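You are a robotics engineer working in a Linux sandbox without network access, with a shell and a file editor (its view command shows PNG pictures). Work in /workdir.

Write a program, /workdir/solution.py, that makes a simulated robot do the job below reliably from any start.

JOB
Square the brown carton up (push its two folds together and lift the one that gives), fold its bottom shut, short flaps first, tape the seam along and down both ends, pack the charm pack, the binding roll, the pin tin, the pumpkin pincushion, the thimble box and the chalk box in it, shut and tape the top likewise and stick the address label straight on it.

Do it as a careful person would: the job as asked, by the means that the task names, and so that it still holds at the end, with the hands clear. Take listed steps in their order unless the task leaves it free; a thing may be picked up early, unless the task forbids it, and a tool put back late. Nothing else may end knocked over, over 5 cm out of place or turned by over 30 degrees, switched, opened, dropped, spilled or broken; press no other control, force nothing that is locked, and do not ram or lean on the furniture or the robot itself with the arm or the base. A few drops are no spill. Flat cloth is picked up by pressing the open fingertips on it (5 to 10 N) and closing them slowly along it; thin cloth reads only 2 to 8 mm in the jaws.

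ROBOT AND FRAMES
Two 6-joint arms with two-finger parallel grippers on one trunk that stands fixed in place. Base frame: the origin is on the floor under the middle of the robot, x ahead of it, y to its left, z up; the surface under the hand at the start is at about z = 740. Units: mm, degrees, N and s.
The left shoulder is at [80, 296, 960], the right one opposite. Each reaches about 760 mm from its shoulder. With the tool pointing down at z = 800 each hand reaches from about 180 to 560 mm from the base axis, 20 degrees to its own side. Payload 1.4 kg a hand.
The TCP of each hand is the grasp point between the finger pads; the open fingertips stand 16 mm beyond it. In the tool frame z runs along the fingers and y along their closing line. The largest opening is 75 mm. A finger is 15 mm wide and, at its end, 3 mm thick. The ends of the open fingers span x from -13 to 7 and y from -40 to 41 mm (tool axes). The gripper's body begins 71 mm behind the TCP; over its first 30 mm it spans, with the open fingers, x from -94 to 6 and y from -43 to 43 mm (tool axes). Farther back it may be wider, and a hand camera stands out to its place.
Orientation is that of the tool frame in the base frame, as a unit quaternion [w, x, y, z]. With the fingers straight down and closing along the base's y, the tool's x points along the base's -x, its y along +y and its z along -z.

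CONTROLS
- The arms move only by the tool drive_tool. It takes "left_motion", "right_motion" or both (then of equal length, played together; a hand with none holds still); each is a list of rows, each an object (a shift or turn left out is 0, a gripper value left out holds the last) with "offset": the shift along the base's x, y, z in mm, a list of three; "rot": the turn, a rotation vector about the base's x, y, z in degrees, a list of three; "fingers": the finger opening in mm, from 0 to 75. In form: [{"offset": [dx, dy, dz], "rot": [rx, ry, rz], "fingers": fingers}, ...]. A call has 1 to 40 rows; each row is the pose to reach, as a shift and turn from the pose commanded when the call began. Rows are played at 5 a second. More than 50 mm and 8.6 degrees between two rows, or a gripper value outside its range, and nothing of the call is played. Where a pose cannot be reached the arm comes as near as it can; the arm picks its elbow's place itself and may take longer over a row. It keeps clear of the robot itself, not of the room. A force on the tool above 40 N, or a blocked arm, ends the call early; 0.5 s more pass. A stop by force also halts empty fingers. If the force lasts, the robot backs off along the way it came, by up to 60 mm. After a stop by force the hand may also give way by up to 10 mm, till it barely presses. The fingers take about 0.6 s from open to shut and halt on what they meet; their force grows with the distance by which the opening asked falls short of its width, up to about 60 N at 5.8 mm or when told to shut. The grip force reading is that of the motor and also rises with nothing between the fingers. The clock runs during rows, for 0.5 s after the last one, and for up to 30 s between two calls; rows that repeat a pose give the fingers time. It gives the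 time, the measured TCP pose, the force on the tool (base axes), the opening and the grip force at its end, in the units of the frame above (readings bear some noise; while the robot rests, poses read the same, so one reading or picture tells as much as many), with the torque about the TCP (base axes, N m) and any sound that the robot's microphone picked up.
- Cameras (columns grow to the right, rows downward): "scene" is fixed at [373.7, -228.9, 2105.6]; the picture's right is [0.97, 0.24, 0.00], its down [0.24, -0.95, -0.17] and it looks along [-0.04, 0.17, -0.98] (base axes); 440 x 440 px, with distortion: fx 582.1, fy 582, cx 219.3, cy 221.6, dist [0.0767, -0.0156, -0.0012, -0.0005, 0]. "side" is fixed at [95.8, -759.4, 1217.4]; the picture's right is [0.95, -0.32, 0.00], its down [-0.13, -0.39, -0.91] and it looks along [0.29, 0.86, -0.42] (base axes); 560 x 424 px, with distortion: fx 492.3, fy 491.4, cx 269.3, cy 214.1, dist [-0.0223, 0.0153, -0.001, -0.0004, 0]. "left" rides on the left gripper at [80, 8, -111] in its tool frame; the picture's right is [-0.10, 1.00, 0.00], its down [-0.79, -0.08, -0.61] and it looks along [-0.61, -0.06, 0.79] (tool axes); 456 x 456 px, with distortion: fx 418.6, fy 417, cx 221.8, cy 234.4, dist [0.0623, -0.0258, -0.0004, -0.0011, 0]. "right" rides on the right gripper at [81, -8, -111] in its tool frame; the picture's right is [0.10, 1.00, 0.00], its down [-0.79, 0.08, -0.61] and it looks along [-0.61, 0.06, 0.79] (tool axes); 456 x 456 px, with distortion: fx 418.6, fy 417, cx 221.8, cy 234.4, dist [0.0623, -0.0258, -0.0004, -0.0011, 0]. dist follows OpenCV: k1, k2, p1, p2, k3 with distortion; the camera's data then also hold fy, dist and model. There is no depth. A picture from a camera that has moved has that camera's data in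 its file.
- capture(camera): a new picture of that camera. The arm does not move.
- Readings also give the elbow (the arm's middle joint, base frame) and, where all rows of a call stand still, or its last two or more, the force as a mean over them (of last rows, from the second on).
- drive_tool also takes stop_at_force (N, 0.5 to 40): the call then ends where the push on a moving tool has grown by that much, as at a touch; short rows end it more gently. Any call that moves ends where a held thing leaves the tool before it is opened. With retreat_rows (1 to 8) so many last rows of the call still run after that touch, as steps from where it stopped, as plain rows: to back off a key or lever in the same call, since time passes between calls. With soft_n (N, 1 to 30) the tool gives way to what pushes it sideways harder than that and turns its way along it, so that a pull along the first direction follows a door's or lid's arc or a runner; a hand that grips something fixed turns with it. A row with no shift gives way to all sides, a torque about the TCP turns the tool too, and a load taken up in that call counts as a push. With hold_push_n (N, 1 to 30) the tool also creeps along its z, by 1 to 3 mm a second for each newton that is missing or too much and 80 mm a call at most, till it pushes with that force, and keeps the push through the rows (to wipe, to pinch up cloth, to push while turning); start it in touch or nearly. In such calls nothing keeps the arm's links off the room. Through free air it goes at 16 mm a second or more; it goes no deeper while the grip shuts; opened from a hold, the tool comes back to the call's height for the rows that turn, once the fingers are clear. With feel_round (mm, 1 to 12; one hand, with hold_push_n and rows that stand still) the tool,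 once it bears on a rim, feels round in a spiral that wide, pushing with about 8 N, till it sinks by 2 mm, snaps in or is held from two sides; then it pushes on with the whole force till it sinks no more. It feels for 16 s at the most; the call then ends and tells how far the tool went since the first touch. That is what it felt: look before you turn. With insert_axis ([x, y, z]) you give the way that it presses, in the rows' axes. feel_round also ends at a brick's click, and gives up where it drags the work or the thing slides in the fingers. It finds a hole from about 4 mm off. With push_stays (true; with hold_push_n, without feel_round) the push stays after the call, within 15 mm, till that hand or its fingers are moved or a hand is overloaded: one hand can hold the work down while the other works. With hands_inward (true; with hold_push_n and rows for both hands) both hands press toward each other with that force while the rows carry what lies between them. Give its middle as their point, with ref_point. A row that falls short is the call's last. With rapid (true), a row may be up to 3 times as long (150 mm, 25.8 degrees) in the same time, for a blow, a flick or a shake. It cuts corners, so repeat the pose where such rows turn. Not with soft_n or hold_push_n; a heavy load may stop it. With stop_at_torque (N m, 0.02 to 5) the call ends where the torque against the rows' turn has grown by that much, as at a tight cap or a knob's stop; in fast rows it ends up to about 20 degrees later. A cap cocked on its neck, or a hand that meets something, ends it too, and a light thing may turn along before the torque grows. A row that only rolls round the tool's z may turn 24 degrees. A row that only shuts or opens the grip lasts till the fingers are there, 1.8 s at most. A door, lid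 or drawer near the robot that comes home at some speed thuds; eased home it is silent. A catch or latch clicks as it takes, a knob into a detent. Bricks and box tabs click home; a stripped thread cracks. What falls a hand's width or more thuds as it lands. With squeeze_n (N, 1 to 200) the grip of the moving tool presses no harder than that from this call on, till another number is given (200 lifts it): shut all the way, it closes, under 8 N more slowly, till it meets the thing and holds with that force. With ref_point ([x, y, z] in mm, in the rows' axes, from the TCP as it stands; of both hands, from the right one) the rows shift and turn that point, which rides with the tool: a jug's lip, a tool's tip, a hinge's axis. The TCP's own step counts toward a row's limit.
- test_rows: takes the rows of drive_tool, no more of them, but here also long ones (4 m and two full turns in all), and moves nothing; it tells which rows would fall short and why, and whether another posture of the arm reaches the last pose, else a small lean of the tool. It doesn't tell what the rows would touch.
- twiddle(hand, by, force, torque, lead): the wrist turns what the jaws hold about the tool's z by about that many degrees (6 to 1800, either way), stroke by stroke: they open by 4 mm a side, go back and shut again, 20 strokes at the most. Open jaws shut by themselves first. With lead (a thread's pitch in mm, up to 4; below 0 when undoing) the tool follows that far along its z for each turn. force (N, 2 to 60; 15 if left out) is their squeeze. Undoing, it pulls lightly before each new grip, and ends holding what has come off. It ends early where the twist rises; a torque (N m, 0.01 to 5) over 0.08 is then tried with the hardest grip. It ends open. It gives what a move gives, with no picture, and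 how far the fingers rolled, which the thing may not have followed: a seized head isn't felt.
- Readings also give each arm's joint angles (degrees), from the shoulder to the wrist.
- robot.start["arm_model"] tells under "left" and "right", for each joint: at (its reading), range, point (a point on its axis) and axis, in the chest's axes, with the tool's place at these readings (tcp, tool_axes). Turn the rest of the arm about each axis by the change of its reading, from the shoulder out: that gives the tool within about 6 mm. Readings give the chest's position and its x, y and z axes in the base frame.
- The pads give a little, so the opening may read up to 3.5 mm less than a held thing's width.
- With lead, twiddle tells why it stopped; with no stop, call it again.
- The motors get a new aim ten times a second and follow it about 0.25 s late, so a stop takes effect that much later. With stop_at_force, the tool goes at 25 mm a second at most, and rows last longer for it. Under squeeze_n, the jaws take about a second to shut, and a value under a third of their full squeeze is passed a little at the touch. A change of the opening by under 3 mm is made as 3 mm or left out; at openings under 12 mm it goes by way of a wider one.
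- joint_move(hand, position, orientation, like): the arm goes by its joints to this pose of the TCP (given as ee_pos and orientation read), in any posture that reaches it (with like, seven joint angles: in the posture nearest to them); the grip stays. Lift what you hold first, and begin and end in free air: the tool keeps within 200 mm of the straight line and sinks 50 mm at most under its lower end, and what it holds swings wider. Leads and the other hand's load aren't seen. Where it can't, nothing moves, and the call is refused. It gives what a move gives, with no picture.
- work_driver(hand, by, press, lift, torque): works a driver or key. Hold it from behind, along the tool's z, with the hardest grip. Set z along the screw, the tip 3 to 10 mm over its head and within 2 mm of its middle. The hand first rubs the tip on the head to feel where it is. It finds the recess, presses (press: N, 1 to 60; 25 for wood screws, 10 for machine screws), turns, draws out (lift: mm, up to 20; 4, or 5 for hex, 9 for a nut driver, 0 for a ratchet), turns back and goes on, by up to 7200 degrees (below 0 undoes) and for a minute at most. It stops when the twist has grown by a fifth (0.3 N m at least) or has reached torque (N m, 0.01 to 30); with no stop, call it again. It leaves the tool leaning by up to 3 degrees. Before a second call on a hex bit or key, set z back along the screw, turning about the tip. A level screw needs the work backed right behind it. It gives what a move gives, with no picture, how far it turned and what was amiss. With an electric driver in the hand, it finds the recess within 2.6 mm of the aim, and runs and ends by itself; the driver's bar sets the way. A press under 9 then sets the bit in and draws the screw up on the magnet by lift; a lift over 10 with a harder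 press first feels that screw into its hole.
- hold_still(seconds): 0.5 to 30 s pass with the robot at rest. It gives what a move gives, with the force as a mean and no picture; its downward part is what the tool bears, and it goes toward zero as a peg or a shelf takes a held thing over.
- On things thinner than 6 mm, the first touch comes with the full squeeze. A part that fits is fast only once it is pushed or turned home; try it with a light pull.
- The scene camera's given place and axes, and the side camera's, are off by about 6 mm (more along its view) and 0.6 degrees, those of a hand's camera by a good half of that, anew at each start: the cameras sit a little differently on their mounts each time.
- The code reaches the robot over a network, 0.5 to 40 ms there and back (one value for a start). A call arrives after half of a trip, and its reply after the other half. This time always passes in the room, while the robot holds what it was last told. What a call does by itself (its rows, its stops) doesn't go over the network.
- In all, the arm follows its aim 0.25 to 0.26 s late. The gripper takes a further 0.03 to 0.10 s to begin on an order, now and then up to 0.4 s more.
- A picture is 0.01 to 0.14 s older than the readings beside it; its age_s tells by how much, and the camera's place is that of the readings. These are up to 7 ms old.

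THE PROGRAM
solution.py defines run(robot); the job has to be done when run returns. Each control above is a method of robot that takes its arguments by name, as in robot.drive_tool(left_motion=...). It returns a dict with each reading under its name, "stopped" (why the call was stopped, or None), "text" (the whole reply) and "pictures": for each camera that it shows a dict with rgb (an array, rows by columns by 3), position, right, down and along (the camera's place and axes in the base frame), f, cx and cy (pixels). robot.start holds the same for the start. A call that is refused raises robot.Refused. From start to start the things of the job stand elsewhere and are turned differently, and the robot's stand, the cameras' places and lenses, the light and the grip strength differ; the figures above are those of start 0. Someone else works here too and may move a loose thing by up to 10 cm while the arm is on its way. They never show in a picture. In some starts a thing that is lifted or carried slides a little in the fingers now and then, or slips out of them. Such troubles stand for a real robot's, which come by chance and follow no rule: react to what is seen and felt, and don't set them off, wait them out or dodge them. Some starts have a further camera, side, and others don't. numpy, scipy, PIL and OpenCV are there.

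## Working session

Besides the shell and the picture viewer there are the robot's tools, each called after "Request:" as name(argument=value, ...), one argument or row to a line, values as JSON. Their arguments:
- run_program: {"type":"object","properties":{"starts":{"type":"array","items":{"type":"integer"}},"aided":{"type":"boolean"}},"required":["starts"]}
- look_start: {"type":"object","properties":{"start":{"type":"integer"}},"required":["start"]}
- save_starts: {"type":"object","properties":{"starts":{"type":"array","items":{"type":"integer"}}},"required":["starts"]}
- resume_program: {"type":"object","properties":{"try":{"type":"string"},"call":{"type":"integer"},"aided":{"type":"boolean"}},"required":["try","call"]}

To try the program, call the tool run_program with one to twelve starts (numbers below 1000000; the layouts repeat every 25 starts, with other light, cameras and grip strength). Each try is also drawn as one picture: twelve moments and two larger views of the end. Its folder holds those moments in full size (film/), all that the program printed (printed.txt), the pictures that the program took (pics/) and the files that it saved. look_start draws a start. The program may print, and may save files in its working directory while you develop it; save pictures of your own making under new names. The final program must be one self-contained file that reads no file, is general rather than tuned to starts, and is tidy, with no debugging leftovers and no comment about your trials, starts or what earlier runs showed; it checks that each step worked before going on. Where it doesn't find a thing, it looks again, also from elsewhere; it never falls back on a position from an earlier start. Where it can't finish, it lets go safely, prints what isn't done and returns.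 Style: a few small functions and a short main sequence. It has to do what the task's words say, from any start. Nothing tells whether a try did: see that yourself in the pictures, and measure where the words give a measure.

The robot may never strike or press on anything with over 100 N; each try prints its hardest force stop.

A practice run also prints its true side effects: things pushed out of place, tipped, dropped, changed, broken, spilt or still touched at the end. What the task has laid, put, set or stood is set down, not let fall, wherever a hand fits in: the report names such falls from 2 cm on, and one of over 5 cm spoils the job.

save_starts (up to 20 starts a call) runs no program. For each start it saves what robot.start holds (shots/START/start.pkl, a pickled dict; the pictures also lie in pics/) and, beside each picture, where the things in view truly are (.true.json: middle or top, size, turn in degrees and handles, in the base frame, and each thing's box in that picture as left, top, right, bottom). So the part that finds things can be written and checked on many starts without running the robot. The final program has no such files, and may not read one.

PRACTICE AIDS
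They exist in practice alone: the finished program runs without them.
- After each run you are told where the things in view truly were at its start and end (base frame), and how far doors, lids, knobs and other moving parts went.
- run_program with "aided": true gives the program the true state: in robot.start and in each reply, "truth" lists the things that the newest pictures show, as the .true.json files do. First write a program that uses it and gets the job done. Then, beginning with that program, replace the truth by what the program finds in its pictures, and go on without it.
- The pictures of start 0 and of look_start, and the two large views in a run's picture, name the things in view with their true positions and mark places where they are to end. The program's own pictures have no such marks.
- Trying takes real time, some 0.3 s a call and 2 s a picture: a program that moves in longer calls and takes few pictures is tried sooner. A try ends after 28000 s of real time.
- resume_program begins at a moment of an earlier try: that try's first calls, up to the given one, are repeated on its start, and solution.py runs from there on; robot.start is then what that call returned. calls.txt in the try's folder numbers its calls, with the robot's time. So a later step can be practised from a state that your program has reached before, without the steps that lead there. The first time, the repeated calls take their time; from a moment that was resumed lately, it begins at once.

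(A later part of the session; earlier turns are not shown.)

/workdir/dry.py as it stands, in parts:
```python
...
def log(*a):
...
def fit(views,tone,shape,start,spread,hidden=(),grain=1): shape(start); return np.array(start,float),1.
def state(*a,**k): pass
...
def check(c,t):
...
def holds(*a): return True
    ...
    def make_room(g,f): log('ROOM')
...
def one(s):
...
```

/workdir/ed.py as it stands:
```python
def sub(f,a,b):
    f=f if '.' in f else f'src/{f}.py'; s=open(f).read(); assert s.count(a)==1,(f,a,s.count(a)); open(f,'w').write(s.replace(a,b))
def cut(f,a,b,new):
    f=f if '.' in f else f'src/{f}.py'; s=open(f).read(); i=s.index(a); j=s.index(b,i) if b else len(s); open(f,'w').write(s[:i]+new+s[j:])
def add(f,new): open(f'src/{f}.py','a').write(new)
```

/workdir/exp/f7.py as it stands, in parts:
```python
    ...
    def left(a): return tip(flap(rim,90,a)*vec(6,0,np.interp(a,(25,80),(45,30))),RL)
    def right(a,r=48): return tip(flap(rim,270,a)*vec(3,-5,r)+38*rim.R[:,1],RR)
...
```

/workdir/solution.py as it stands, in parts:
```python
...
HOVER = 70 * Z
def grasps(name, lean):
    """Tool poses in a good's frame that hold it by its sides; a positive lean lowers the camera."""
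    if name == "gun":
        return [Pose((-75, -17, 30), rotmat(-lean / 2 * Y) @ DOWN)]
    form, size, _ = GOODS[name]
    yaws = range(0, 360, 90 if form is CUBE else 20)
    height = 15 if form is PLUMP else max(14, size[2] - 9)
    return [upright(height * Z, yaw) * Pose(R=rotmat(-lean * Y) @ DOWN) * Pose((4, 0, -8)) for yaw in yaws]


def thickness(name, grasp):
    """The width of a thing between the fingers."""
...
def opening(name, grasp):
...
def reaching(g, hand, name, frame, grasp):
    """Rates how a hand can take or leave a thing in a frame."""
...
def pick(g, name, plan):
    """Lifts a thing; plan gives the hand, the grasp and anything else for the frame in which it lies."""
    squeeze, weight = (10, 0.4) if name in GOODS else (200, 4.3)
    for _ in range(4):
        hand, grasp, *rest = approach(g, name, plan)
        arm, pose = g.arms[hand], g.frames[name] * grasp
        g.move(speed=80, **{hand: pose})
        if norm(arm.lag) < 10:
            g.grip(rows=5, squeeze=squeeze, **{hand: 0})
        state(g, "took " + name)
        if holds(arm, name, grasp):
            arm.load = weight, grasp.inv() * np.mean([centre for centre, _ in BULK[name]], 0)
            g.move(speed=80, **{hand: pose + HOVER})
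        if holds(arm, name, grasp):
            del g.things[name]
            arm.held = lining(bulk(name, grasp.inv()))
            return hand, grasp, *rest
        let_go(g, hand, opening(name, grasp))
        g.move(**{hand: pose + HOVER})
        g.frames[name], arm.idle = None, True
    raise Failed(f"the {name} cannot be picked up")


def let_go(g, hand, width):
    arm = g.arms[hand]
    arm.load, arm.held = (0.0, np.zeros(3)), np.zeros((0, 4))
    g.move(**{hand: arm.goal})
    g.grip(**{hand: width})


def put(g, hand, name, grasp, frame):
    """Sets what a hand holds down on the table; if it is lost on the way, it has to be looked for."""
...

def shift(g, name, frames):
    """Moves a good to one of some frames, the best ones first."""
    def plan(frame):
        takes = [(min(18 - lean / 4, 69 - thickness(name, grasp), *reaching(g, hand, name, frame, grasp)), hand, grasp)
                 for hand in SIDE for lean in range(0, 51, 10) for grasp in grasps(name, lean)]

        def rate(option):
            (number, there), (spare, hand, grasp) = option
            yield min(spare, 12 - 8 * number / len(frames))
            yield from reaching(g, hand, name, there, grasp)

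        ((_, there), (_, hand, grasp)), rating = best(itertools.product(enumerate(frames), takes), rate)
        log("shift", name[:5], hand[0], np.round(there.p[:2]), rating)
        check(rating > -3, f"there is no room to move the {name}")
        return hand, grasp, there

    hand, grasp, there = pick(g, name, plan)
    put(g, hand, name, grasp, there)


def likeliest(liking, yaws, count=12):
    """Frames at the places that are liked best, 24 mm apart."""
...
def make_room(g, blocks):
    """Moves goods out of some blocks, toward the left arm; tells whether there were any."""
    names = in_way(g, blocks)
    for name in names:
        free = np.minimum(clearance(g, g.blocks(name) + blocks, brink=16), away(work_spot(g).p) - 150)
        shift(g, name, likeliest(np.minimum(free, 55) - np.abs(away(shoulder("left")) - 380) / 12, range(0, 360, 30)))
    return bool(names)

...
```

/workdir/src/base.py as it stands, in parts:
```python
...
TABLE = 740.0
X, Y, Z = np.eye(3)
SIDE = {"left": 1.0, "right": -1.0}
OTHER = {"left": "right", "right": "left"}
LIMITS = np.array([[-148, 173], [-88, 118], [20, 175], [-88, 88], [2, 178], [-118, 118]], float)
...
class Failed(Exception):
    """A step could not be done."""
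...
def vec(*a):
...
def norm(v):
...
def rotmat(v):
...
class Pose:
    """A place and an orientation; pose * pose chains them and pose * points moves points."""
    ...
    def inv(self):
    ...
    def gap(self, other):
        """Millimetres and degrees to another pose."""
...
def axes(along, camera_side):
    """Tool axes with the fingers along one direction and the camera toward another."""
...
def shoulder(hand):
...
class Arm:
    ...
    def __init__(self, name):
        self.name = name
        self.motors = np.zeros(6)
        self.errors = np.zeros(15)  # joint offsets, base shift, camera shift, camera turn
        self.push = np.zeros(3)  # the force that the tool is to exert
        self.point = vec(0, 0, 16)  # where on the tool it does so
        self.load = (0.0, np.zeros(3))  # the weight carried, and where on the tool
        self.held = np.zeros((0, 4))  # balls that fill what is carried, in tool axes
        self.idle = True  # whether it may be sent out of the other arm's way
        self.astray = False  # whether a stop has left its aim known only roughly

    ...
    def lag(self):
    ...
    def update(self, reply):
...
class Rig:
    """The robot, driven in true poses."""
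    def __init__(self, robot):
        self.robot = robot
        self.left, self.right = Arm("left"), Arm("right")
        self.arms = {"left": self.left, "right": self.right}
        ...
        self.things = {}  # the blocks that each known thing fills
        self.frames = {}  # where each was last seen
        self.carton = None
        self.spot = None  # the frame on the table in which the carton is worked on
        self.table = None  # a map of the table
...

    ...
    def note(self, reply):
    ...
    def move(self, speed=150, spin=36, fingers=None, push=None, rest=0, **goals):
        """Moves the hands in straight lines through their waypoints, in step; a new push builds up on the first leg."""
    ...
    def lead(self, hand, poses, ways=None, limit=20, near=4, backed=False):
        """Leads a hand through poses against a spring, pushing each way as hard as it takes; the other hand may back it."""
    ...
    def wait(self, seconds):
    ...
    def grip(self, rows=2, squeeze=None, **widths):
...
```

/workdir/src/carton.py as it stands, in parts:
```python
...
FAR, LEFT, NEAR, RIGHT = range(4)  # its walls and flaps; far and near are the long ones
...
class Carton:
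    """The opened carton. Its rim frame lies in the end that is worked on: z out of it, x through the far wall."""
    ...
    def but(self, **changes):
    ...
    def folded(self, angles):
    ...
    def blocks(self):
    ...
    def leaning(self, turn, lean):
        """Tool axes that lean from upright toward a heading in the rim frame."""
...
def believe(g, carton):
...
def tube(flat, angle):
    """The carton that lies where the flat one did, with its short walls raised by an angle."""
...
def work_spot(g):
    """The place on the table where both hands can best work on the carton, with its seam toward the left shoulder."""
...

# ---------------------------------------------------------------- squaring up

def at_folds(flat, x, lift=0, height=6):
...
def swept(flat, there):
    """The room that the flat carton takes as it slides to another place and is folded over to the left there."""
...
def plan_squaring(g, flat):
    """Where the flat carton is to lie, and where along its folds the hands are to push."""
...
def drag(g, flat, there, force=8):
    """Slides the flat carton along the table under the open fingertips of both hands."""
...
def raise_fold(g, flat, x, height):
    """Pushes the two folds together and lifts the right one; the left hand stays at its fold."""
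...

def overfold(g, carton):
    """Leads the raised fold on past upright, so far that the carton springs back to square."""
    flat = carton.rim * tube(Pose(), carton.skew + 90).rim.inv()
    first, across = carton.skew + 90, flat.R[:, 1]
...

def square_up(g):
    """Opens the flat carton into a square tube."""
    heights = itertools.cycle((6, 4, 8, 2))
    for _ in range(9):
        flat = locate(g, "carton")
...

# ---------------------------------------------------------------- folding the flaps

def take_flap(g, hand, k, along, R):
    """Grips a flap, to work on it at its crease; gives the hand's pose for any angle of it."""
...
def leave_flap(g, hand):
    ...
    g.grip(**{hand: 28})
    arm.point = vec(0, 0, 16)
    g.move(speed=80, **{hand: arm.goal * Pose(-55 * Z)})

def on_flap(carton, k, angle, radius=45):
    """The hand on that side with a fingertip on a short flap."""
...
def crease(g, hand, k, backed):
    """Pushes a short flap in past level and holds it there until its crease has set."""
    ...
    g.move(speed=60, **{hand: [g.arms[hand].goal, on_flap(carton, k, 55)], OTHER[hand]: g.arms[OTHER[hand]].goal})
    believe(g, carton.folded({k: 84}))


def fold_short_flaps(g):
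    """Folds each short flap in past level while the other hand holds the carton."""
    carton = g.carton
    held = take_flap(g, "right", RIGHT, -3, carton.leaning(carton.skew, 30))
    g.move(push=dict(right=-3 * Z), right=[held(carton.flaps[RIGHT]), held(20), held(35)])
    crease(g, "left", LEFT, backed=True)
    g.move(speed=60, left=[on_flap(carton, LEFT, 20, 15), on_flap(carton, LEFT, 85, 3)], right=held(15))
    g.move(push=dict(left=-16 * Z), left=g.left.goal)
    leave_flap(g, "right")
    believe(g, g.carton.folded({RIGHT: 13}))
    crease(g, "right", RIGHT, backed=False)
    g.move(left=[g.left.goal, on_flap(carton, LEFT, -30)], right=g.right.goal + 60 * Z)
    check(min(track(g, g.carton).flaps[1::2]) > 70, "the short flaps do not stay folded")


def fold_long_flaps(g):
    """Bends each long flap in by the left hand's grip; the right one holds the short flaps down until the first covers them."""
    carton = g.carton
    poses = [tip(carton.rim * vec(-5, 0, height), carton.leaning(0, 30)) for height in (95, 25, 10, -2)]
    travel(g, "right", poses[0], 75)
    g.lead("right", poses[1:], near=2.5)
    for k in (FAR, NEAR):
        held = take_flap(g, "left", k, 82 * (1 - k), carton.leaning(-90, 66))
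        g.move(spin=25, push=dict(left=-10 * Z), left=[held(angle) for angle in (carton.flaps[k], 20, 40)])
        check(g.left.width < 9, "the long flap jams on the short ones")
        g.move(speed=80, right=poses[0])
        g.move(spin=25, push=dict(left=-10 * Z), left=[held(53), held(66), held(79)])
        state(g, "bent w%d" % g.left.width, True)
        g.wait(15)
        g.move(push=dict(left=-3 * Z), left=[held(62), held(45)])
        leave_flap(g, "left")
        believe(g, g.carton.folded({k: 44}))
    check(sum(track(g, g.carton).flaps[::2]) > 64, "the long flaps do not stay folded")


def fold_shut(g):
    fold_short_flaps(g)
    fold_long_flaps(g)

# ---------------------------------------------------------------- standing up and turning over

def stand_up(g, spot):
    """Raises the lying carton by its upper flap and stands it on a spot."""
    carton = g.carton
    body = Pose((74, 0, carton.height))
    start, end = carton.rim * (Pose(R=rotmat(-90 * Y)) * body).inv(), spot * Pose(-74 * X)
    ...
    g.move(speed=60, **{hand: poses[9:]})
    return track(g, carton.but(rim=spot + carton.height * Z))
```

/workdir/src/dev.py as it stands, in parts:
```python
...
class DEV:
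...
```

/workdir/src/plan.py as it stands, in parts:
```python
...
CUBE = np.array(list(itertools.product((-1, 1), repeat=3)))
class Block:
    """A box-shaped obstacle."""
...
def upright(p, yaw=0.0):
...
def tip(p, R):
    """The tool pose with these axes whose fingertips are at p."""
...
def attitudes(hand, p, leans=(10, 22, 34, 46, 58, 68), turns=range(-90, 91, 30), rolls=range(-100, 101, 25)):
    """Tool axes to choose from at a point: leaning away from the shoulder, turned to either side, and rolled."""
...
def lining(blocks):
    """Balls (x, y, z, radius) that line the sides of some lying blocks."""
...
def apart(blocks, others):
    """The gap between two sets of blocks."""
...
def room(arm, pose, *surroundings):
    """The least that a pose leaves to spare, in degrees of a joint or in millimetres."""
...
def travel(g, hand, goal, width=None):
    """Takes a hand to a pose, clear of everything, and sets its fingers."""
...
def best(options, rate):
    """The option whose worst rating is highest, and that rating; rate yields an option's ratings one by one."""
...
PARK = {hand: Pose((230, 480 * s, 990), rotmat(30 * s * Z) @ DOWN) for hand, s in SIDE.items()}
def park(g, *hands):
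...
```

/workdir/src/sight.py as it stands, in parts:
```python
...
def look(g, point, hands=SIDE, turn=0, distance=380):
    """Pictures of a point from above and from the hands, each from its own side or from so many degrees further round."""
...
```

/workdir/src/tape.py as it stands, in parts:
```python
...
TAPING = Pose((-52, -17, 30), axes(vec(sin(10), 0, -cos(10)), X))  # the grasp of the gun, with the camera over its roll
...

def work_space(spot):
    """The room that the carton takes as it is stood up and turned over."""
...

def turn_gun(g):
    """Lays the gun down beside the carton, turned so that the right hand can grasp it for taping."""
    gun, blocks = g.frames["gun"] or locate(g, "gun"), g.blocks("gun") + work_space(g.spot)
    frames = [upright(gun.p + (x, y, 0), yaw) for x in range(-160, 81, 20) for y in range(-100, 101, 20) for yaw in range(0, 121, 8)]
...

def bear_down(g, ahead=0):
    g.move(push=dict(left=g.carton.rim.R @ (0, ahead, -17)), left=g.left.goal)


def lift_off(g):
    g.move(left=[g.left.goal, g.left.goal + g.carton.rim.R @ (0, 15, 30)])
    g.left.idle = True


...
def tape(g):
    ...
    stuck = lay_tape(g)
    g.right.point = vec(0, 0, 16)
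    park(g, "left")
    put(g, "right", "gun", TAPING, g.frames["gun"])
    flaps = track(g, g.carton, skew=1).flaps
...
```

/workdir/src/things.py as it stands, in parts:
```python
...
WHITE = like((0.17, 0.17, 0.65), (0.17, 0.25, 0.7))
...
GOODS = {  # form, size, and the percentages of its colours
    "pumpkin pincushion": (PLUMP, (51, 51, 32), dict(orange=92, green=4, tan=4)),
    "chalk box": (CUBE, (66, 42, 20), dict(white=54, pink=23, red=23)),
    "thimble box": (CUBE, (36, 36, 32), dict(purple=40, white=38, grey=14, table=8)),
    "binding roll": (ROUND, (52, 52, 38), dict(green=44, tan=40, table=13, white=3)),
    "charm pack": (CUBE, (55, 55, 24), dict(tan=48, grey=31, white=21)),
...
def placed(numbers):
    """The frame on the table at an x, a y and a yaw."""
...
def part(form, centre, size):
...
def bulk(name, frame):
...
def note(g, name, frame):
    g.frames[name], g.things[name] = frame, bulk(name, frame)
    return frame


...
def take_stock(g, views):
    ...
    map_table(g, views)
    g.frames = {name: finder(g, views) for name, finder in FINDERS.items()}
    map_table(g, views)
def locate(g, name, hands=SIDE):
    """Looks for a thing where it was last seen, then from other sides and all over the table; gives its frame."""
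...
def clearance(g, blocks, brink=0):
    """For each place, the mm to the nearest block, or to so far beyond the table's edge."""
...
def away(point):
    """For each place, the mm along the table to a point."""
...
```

```bash
cd /workdir && python3 - <<'E'
from ed import *
# base
sub('base','X, Y, Z = np.eye(3)\n','X, Y, Z = np.eye(3)\nFINGERTIPS = 16 * Z  # in tool axes\n')
sub('base','''        self.point = vec(0, 0, 16)  # where on the tool it does so
''','''        self.point = FINGERTIPS  # where on the tool it does so
        self.carried = None  # the name of what it carries, and the grasp
''')
sub('base','''        self.carton = None
''','''        self.homes = {}  # and where first
        self.carton = None
''')
sub('things','''    g.frames[name], g.things[name] = frame, bulk(name, frame)
''','''    g.frames[name], g.things[name] = frame, bulk(name, frame)
    g.homes.setdefault(name, frame)
''')
sub('things','''    g.frames = {name: finder''','''    g.homes = {}
    g.frames = {name: finder''')
f='carton'
sub(f,'arm.point = vec(0, 0, 16)','arm.point = FINGERTIPS')
cut(f,'def overfold','    flat = carton.rim','''def open_flat(g):
    """Opens the flat carton part of the way."""
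    heights, g.carton = itertools.cycle((6, 4, 8, 2)), None
    for _ in range(9):
        flat = locate(g, "carton")
        there, x = plan_squaring(g, flat)
        if make_room(g, swept(flat, there) + work_space(g)):
            continue
        if there is not flat:
            drag(g, flat, there)
            note(g, "carton", there)
            continue
        raise_fold(g, flat, x, next(heights))
        if track(g, tube(flat, 45), tube(flat, 4), hands=["right"], skew=10, flaps=0).skew > -70:
            return
        g.move(left=g.left.goal + 80 * Z)
    raise Failed("the carton does not open")


def square_up(g):
    """Holds the raised fold so far past upright that the carton springs back to square."""
    carton = g.carton
''')
cut(f,'''

def square_up(g):
    """Opens''','\n\n# ---------------------------------------------------------------- folding','''    check(abs(track(g, tube(flat, 88), skew=10, flaps=0).skew) < 6, "the carton does not stay square")
''')
sub(f,'''# ---------------------------------------------------------------- squaring up
''','''def work_space(g):
    """The room that the carton takes as it is stood up and turned over."""
    return [Block(g.spot * Pose(40 * Z), (220, 235, 80))]


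# ---------------------------------------------------------------- squaring up
''')
sub(f,'''    heights, g.carton = itertools.cycle((6, 4, 8, 2)), None
''','''    heights, g.carton, g.spot = itertools.cycle((6, 4, 8, 2)), None, work_spot(g)
''')
cut(f,'    believe(g, carton.folded({k: 84}))','# ---------------------------------------------------------------- standing','''    believe(g, carton.folded({k: 84}))


def fold_left_flap(g):
    """Folds that short flap in, while the right hand holds the carton by the other."""
    carton = g.carton
    held = take_flap(g, "right", RIGHT, -3, carton.leaning(carton.skew, 30))
    g.move(push=dict(right=-3 * Z), right=[held(carton.flaps[RIGHT]), held(20), held(35)])
    crease(g, "left", LEFT, backed=True)
    g.move(speed=80, left=on_flap(carton, LEFT, 0) + 30 * Z, right=held(10))
    leave_flap(g, "right")
    check(track(g, g.carton).flaps[LEFT] > 72, "the left flap does not stay folded")


def fold_right_flap(g):
    """Folds that short flap in, while the left hand bears on the other end of the carton."""
    ledge = on_flap(g.carton, LEFT, 85, 3)
    travel(g, "left", ledge + 35 * Z, 14)
    g.move(speed=60, left=ledge)
    bear_down(g)
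    crease(g, "right", RIGHT, backed=False)
    g.move(left=[ledge, ledge + 40 * Z], right=g.right.goal + 60 * Z)
    check(track(g, g.carton).flaps[RIGHT] > 72, "the right flap does not stay folded")


def fold_long_flap(g, k):
    """Bends a long flap in by the left hand's grip; the right one holds the short flaps down until they are covered."""
    carton = g.carton
    above, *pressing = (tip(carton.rim * vec(-5, 0, height), carton.leaning(0, 30)) for height in (100, 25, 10, -2))
    travel(g, "right", above, 75)
    if max(carton.flaps[::2]) < 15:
        g.lead("right", pressing, near=2.5)
    held = take_flap(g, "left", k, 82 * (1 - k), carton.leaning(-90, 66))
    g.move(spin=25, push=dict(left=-10 * Z), left=[held(angle) for angle in np.linspace(carton.flaps[k], 40, 3)])
    check(g.left.width < 9, "the long flap jams on the short ones")
    g.move(speed=80, right=above)
    g.move(spin=25, push=dict(left=-10 * Z), left=[held(53), held(66), held(79)])
    state(g, "bent w%d" % g.left.width, True)
    g.wait(15)
    g.move(push=dict(left=-3 * Z), left=[held(62), held(45)])
    leave_flap(g, "left")
    g.right.idle = True
    check(track(g, carton.folded({k: 44})).flaps[k] > 33, "the long flap does not stay folded")


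''')
sub(f,'''def on_flap(''','''def bear_down(g, ahead=0):
    """Holds the carton to the table with the left hand, pressing lightly at first to feel that it is there."""
    for force in (max(6, -g.left.push[2]), 17):
        g.move(push=dict(left=g.carton.rim.R @ (0, ahead, -force)), left=g.left.goal)
        check(norm(g.left.lag) < 16, "the left hand finds no hold on the carton")


def on_flap(''')
sub(f,'''def stand_up(g, spot):
    """Raises the lying carton by its upper flap and stands it on a spot."""
    carton = g.carton
''','''def lay_down(g):
    """Clamps the taped carton between two fingertips and rolls it onto its far wall, with its open end toward the robot."""
    carton, ways = g.carton, {}
    ground = carton.rim + -carton.height * Z
    sweep = [Block(ground * Pose((-10, 0, 112)), (250, 206, 300))]
    stations = ((-36, 135, 142), (-36, 106, 142), (-10, 106, 188), (0, 106, 176), (20, 106, 166), (43, 106, 154), (43, 106, 109), (43, 140, 115))
    for hand, s in SIDE.items():
        points = ground * (vec(*stations) * (1, s, 1))
        options = [[tip(p, R) for p in points] for R in attitudes(hand, points[1])]
        ways[hand], rating = best(options, lambda way: (room(g.arms[hand], pose, 0, g.blocks("carton"), sweep) for pose in way))
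        log("clamp", ways[hand][0].R[:, 2] @ ground.R * 10, rating)
        check(rating > -3, "there is no room to turn the carton over")
        travel(g, hand, ways[hand][0], 0)

    def legs(first, last):
        return {hand: way[first:last + 1] for hand, way in ways.items()}

    g.move(speed=40, **legs(1, 1))
    g.move(speed=25, push={hand: -8 * s * ground.R[:, 1] for hand, s in SIDE.items()}, **legs(1, 6))
    state(g, "rolled", True)
    g.move(speed=60, **legs(6, 7))
    lying = Carton(ground * Pose((-31, 0, 74), rotmat(-90 * Y)), foot=90)
    check(track(g, lying, carton, skew=0).foot, "the carton has not rolled over")


def stand_up(g):
    """Raises the lying carton by its upper flap and stands it on the work spot."""
    carton, spot = g.carton, g.spot
''')
sub(f,'    return track(g, carton.but(rim=spot + carton.height * Z))','    check(track(g, carton.but(rim=spot + carton.height * Z), carton).rim.R[2, 2] > 0.9, "the carton does not stand")')
f='tape'
cut(f,'def work_space','def turn_gun','')
sub(f,'work_space(g.spot)','work_space(g)')
cut(f,'def bear_down','def lift_off','')
sub(f,'g.right.point = vec(0, 0, 16)','g.right.point = FINGERTIPS')
sub(f,'put(g, "right", "gun", TAPING, g.frames["gun"])','put(g, "right", g.frames["gun"])')
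f='goods'
sub(f,'max(14, size[2] - 9)','size[2] - 6')
sub(f,'''            arm.held = lining(bulk(name, grasp.inv()))
            return hand, grasp, *rest''','''            arm.carried, arm.held = (name, grasp), lining(bulk(name, grasp.inv()))
            return hand, *rest''')
sub(f,'arm.load, arm.held = (0.0, np.zeros(3)), np.zeros((0, 4))','arm.carried, arm.load, arm.held = None, (0.0, np.zeros(3)), np.zeros((0, 4))')
cut(f,'def put','def shift','''def put(g, hand, frame):
    """Sets what a hand carries down on the table."""
    name, grasp = g.arms[hand].carried
    travel(g, hand, frame * grasp + HOVER)
    check(holds(g.arms[hand], name, grasp), f"the {name} has slipped out of the fingers")
    g.move(speed=70, **{hand: frame * grasp})
    let_go(g, hand, opening(name, grasp))
    note(g, name, frame)
    g.move(**{hand: frame * grasp + HOVER})
    g.arms[hand].idle = True


''')
sub(f,'''    hand, grasp, there = pick(g, name, plan)
    put(g, hand, name, grasp, there)''','''    put(g, *pick(g, name, plan))''')
sub(f,'away(work_spot(g).p)','away(g.spot.p)')
add(f,'''

# ---------------------------------------------------------------- packing

STOWAGE = {  # in the order of packing, each good's frame over the middle of the carton's underside
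    "charm pack": upright((0, 66, 7), -90), "chalk box": upright((0, -61, 7), 90),
    "pumpkin pincushion": upright((0, 66, 31), -90), "thimble box": upright((0, -66, 27), 90),
    "binding roll": upright((-39, 0, 7)), "pin tin": upright((-39, 0, 45))}


def packed(g, name):
    return g.carton is not None and g.carton.foot > 0 and (np.abs(g.carton.rim.inv() * g.frames[name].p)[:2] < (72, 102)).all()


def stowing(g, name, leans):
    """The right hand's way down into the carton, as deep as it fits, and the lean of the grasp for that."""
    ground = g.carton.rim + -g.carton.height * Z

    def frames(drop, lean, turn, inset):
        frame = ground * STOWAGE[name] * upright((inset, 0, drop), turn)
        return [frame * Pose((2 * share, 0, share * (TABLE + 205 - frame.p[2]))) for share in (1, 0.6, 0.3, 0)]

    def rate(option):
        drop, lean, turn, inset = option
        grasp, way = grasps(name, lean)[0], frames(*option)
        yield 9 - drop / 4 - abs(turn) / 20 - abs(inset) / 8 + lean / 30
        yield from (room(g.right, frame * grasp, thickness(name, grasp) + 10, g.blocks(name)) for frame in way[::-1])
        yield apart(bulk(name, way[-1] + 10 * Z), g.things["carton"])

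    option, rating = best(itertools.product(range(0, 41, 2), leans, (0, -10, 10, -20, 20), (0, -2, 3, 6)), rate)
    log("stow", name[:5], *option, rating)
    check(rating > -3, f"there is no room for the {name} in the carton")
    return frames(*option), option[1]


def pack(g, name):
    """Packs a good with the right hand; if it lies too far off for that, it is first moved nearer."""
    def rated(frame):
        options = [grasp for grasp in grasps(name, lean) if thickness(name, grasp) < 60]
        return best(options, lambda grasp: reaching(g, "right", name, frame, grasp))

    def plan(frame):
        grasp, rating = rated(frame)
        check(rating > -2, f"there is no room to grasp the {name}")
        return "right", grasp

    _, lean = stowing(g, name, range(0, -16, -3))
    if rated(g.frames[name] or locate(g, name))[1] < 4:
        free = np.minimum(clearance(g, g.blocks(name), brink=24), clearance(g, g.things["carton"], brink=100) - 40)
        liking = np.minimum(free, 65) - np.maximum(away(shoulder("right")), 370) / 3 - np.maximum(away(shoulder("left")), 400) / 5
        shift(g, name, [frame for frame in likeliest(liking, range(0, 360, 30)) if rated(frame)[1] > 6])
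    pick(g, name, plan)
    track(g, g.carton, hands=["left"], skew=0)
    park(g, "left")
    (way, _), grasp = stowing(g, name, [lean]), grasps(name, lean)[0]
    travel(g, "right", way[0] * grasp)
    g.move(speed=70, right=[frame * grasp for frame in way])
    state(g, "stowed %s" % np.round(g.right.lag), show=())
    check(holds(g.right, name, grasp) and g.right.lag[2] > -15, f"the {name} does not go into the carton")
    let_go(g, "right", thickness(name, grasp) + 10)
    note(g, name, way[-1] + (TABLE + STOWAGE[name].p[2] - way[-1].p[2]) * Z)
    g.move(speed=100, right=[frame * grasp for frame in way[::-1]])
    g.right.idle = True


# ---------------------------------------------------------------- the label

def see_label(g, frame):
    """The frame of the label, which has to be near the given one."""
    def moved(numbers):
        return frame * upright((*numbers[:2], 0), numbers[2])

    views = look(g, frame.p, ["right"])
    numbers, contrast = fit(views, WHITE, lambda n: [moved(n) * part(CUBE, 0, (90, 56, 0.4))], np.zeros(3), (12, 12, 10))
    log("label", numbers, "%.2f" % contrast)
    check(contrast > 0.25, "the label is not over the carton")
    return moved(numbers)


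def peel_label(g, place):
    """Peels the label off its feeder with the left hand; gives a pinch with which it can be laid in a place."""
    label = locate(g, "label") + 75 * Z
    pinches = [(abs(turn) + abs(pitch - 26), tip(-30 * X, rotmat(turn * Z) @ rotmat(pitch * Y) @ axes(X, camera * Y)))
               for turn in range(-60, 61, 10) for pitch in (18, 26, 34, 42) for camera in (-1, 1)]

    def rate(option):
        yield 15 - option[0] / 6
        yield from (room(g.left, frame * option[1], 20, g.blocks("label", "carton"), g.things["label"] + g.things["carton"]) for frame in (label, place + 8 * Z))

    (cost, pinch), rating = best(pinches, rate)
    log("pinch", cost, rating)
    check(rating > -3, "there is no room to take the label")
    travel(g, "left", label * pinch * Pose(-35 * Z), 24)
    g.move(speed=40, left=label * pinch)
    g.grip(rows=4, squeeze=15, left=0)
    g.move(speed=25, left=[label * Pose(shift) * pinch for shift in ((-10, 0, 15), (-20, 0, 70))])
    g.left.held = lining([Block(pinch.inv(), (90, 56, 20))])
    return pinch


def stick_label(g):
    """Lays the label lengthwise on the shut carton and presses it on."""
    carton = track(g, g.carton, skew=0, flaps=0)
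    place = carton.rim * upright((-34, 40, 2), -90)

    def over(x, y, height):
        return tip(place * vec(x, y, height), carton.leaning(20, 25))

    pinch = peel_label(g, place)
    travel(g, "left", place * pinch + 50 * Z)
    g.move(speed=50, left=place * pinch + 25 * Z)
    pinch = see_label(g, place + 25 * Z).inv() * g.left.goal
    travel(g, "right", over(36, 0, 60), 0)
    g.move(speed=30, left=place * Pose(7 * Z, rotmat(-5 * Y)) * pinch)
    for x, y in ((36, 0), (0, 0), (-34, 0), *itertools.product((-34, 0, 34), (-18, 18))):
        g.move(speed=80, right=[over(x, y, 25), over(x, y, 1)])
        g.move(push=dict(right=-8 * Z), right=over(x, y, 1))
        if len(g.left.held):
            let_go(g, "left", 8)
            g.move(speed=30, left=g.left.goal + place.R @ (-45, 0, 5))
            park(g, "left")
        g.move(speed=80, right=[over(x, y, 1), over(x, y, 25)])
    state(g, "label", True, show=("address label",))
    place = track(g, carton, skew=0, flaps=0).rim * carton.rim.inv() * place
    far, askew = see_label(g, place).gap(place)
    check(far < 25 and askew < 6, "the label does not lie straight on the carton")
''')
open('src/main.py','w').write('''

# ---------------------------------------------------------------- the job

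def free_hand(g, hand):
    """Takes a hand off the work, and lays down what it carries or looks for what it has lost."""
    arm, carried = g.arms[hand], g.arms[hand].carried
    arm.point = FINGERTIPS
    if carried and holds(arm, *carried):
        g.move(speed=80, **{hand: arm.goal + max(30, TABLE + 240 - arm.goal.p[2]) * Z})
        return put(g, hand, g.frames[carried[0]])
    if carried:
        note(g, carried[0], placed((*arm.goal.p[:2], 0)))
    let_go(g, hand, min(75, arm.width + 20))
    g.move(speed=80, **{hand: [arm.goal * Pose(-45 * Z), arm.goal * Pose(-45 * Z) + 40 * Z]})
    park(g, hand)


def recover(g):
    """Frees both hands after some trouble, and looks where things are now."""
    with contextlib.suppress(Failed):
        g.move(left=g.left.pose, right=g.right.pose)
    for hand in ("left", "right", "left"):
        with contextlib.suppress(Failed):
            if g.arms[hand].goal.gap(PARK[hand])[0] > 20 or g.arms[hand].carried:
                free_hand(g, hand)
    with contextlib.suppress(Failed):
        if g.carton:
            track(g, g.carton, flaps=20)
    g.frames.update({name: None for name in ("gun", *GOODS) if g.frames.get(name) and not packed(g, name)})


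def attempt(g, step, *details):
    """Tries a step up to four times; tells whether it has worked."""
    for _ in range(4):
        try:
            log("STEP", DEV.n, step.__name__, *details)
            step(g, *details)
            return True
        except (Failed, g.robot.Refused) as trouble:
            log("TROUBLE", trouble)
            print("Trouble:", trouble)
            recover(g)
    return False


def tidy_up(g):
    """Puts the tape gun back where it was found, and the hands out of the way."""
    if "gun" in g.homes and np.any(locate(g, "gun", ["right"]).gap(g.homes["gun"]) > vec(20, 12)):
        shift(g, "gun", [g.homes["gun"]])
        check(np.all(locate(g, "gun", ["right"]).gap(g.homes["gun"]) < vec(30, 20)), "the gun is not back in its place")
    park(g)


SHUTTING = [(fold_left_flap,), (fold_right_flap,), (fold_long_flap, FAR), (fold_long_flap, NEAR)]
JOB = {"find the things": [(get_ready,)],
       "square the carton up": [(open_flat,), (square_up,)],
       "fold the bottom shut": [(stand_up,), *SHUTTING],
       "tape the bottom": [(tape,)],
       "turn the carton over": [(lay_down,), (stand_up,)],
       **{f"pack the {name}": [(pack, name)] for name in STOWAGE},
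       "fold the top shut": SHUTTING,
       "tape the top": [(tape,)],
       "stick the label on": [(stick_label,)]}


def run(robot):
    g, to_do = Rig(robot), list(JOB)
    while to_do and all(attempt(g, *step) for step in JOB[to_do[0]]):
        to_do.pop(0)
    if not attempt(g, tidy_up):
        to_do.append("put the tape gun back")
    print("Not done: " + "; ".join(to_do) if to_do else "The job is done.")
''')
sub('goods','''    _, lean = stowing(g, name, range(0, -16, -3))
''','''    if g.frames[name] and packed(g, name):
        return
    _, lean = stowing(g, name, range(0, -16, -3))
''')
add('dev','''
def steps(g, first=0, last=99, tries=True):
    for n, s in list(enumerate([s for v in JOB.values() for s in v] + [(tidy_up,)]))[first:last + 1]:
        if not tries: s[0](g, *s[1:])
        elif not attempt(g, *s): break
''')
E
cat > dry_extra.py <<'E'
_track=track
def track(g,*guesses,**k): return _track(g,guesses[0],**k)
E
time python3 dry.py 'steps(g,1,tries=False)' 1 2 v
```

```text
1 squaring [-113 -6] 60 0 8; chose 0 of 90 15; chose 73 of 90 9; squaring [0 0] 0 0 12; stand r 40 -10 -1 12; rest [0 0] 56 13; shift gun r [518 -360] 12; roll (-120, -44, 42) [5 -125 -24] [0 0 0]; roll (-114, -2, 42) [-35 -45 47] [0 0 0]; roll (-93, 16, 30) [10 -101 39] [0 0 0]; roll (10, 14, 10) [-15 3 -8] [0 0 0]; roll (55, 14, -58) [2 66 1] [0 0 0]; aside [-52 -64 -56] 24; roll (93, 14, -58) [3 107 -5] [0 0 0]; roll (117, -9, -58) [6 116 12] [0 0 0]; roll (115, -50, -58) [-34 59 -14] [0 0 0]; roll (115, -55, -45) [-27 54 -23] [0 0 0]; roll (145, 50, -50) [6 143 73] [0 0 0]; clamp [-39 -75 -53] 24; clamp [74 56 -37] 14; stand l 30 -40 1 15; stow charm 22 -6 0 6 2; shift charm l [340 108] 12; stow charm 22 -6 0 6 2; stow chalk 26 -9 0 0 2; shift chalk l [364 132] 10; stow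 chalk 26 -9 0 0 2; stow pumpk 10 -6 0 -2 6; shift pumpk l [340 84] 12; stow pumpk 10 -6 0 0 6; stow thimb 0 -9 10 0 8; shift thimb l [364 132] 12; stow thimb 8 -9 10 0 6; stow bindi 18 0 20 0 1; shift bindi l [340 84] 12; stow bindi 18 0 20 0 1; stow pin t 2 0 0 0 5; shift pin t l [340 84] 11; stow pin t 14 0 -20 3 4; roll (-120, -44, 42) [6 -126 -25] [0 0 0]; roll (-114, -2, 42) [-35 -45 44] [0 0 0]; roll (-93, 16, 30) [12 -103 38] [0 0 0]; roll (10, 14, 10) [-16 4 -7] [0 0 0]; roll (55, 14, -58) [2 66 1] [0 0 0]; aside [-44 -54 -72] 24; roll (93, 14, -58) [2 107 -4] [0 0 0]; roll (117, -9, -58) [7 117 11] [0 0 0]; roll (115, -50, -58) [-35 58 -15] [0 0 0]; roll (115, -55, -45) [-28 53 -25] [0 0 0]; roll (145, 50, -50) [8 145 72] [0 0 0]; pinch 0 15; label [0 0 0] 100; shift gun r [518 -360] 12 
2 squaring [-12 23] 18 0 9; shift charm r [388 132] 10; squaring [-27 13] 18 0 10; chose 55 of 90 10; chose 0 of 90 15; squaring [0 0] 0 0 12; stand r 30 -10 -1 18; rest [-20 0] 40 13; shift gun r [493 -526] 11; roll (-120, -44, 42) [2 -123 -25] [0 0 0]; roll (-114, -2, 42) [-34 -43 51] [0 0 0]; roll (-93, 16, 30) [7 -100 36] [0 0 0]; roll (10, 14, 10) [-11 3 -4] [0 0 0]; roll (55, 14, -58) [2 66 1] [0 0 0]; aside [-52 -64 -56] 21; roll (93, 14, -58) [3 107 -4] [0 0 0]; roll (117, -9, -58) [6 116 10] [0 0 0]; roll (115, -50, -58) [-35 60 -15] [0 0 0]; roll (115, -55, -45) [-28 55 -24] [0 0 0]; roll (145, 50, -50) [6 144 71] [0 0 0]; clamp [-42 -83 -37] 29; clamp [79 49 -37] 8; stand r 30 10 1 16; stow charm 22 -6 0 6 2; shift charm l [316 -12] 12; stow charm 22 -6 0 6 2; stow chalk 26 -9 0 0 2; shift chalk l [316 -12] 3; stow chalk 26 -9 0 0 2; stow pumpk 8 -6 0 3 6; shift pumpk l [316 -12] 11; stow pumpk 8 -6 0 3 6; stow thimb 0 -9 0 0 9; shift thimb r [340 12] 6; stow thimb 8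 -9 0 0 7; stow bindi 20 0 20 0 3; stow bindi 24 0 0 3 3; stow pin t 6 0 0 3 7; shift pin t l [364 60] 12 no free way for the arm in steps>pack>park>travel>route
low: 
max s/calls/pics/cpu [1526  655  115   57]
real	0m57.791s
user	1m30.693s
sys	0m0.445s
```

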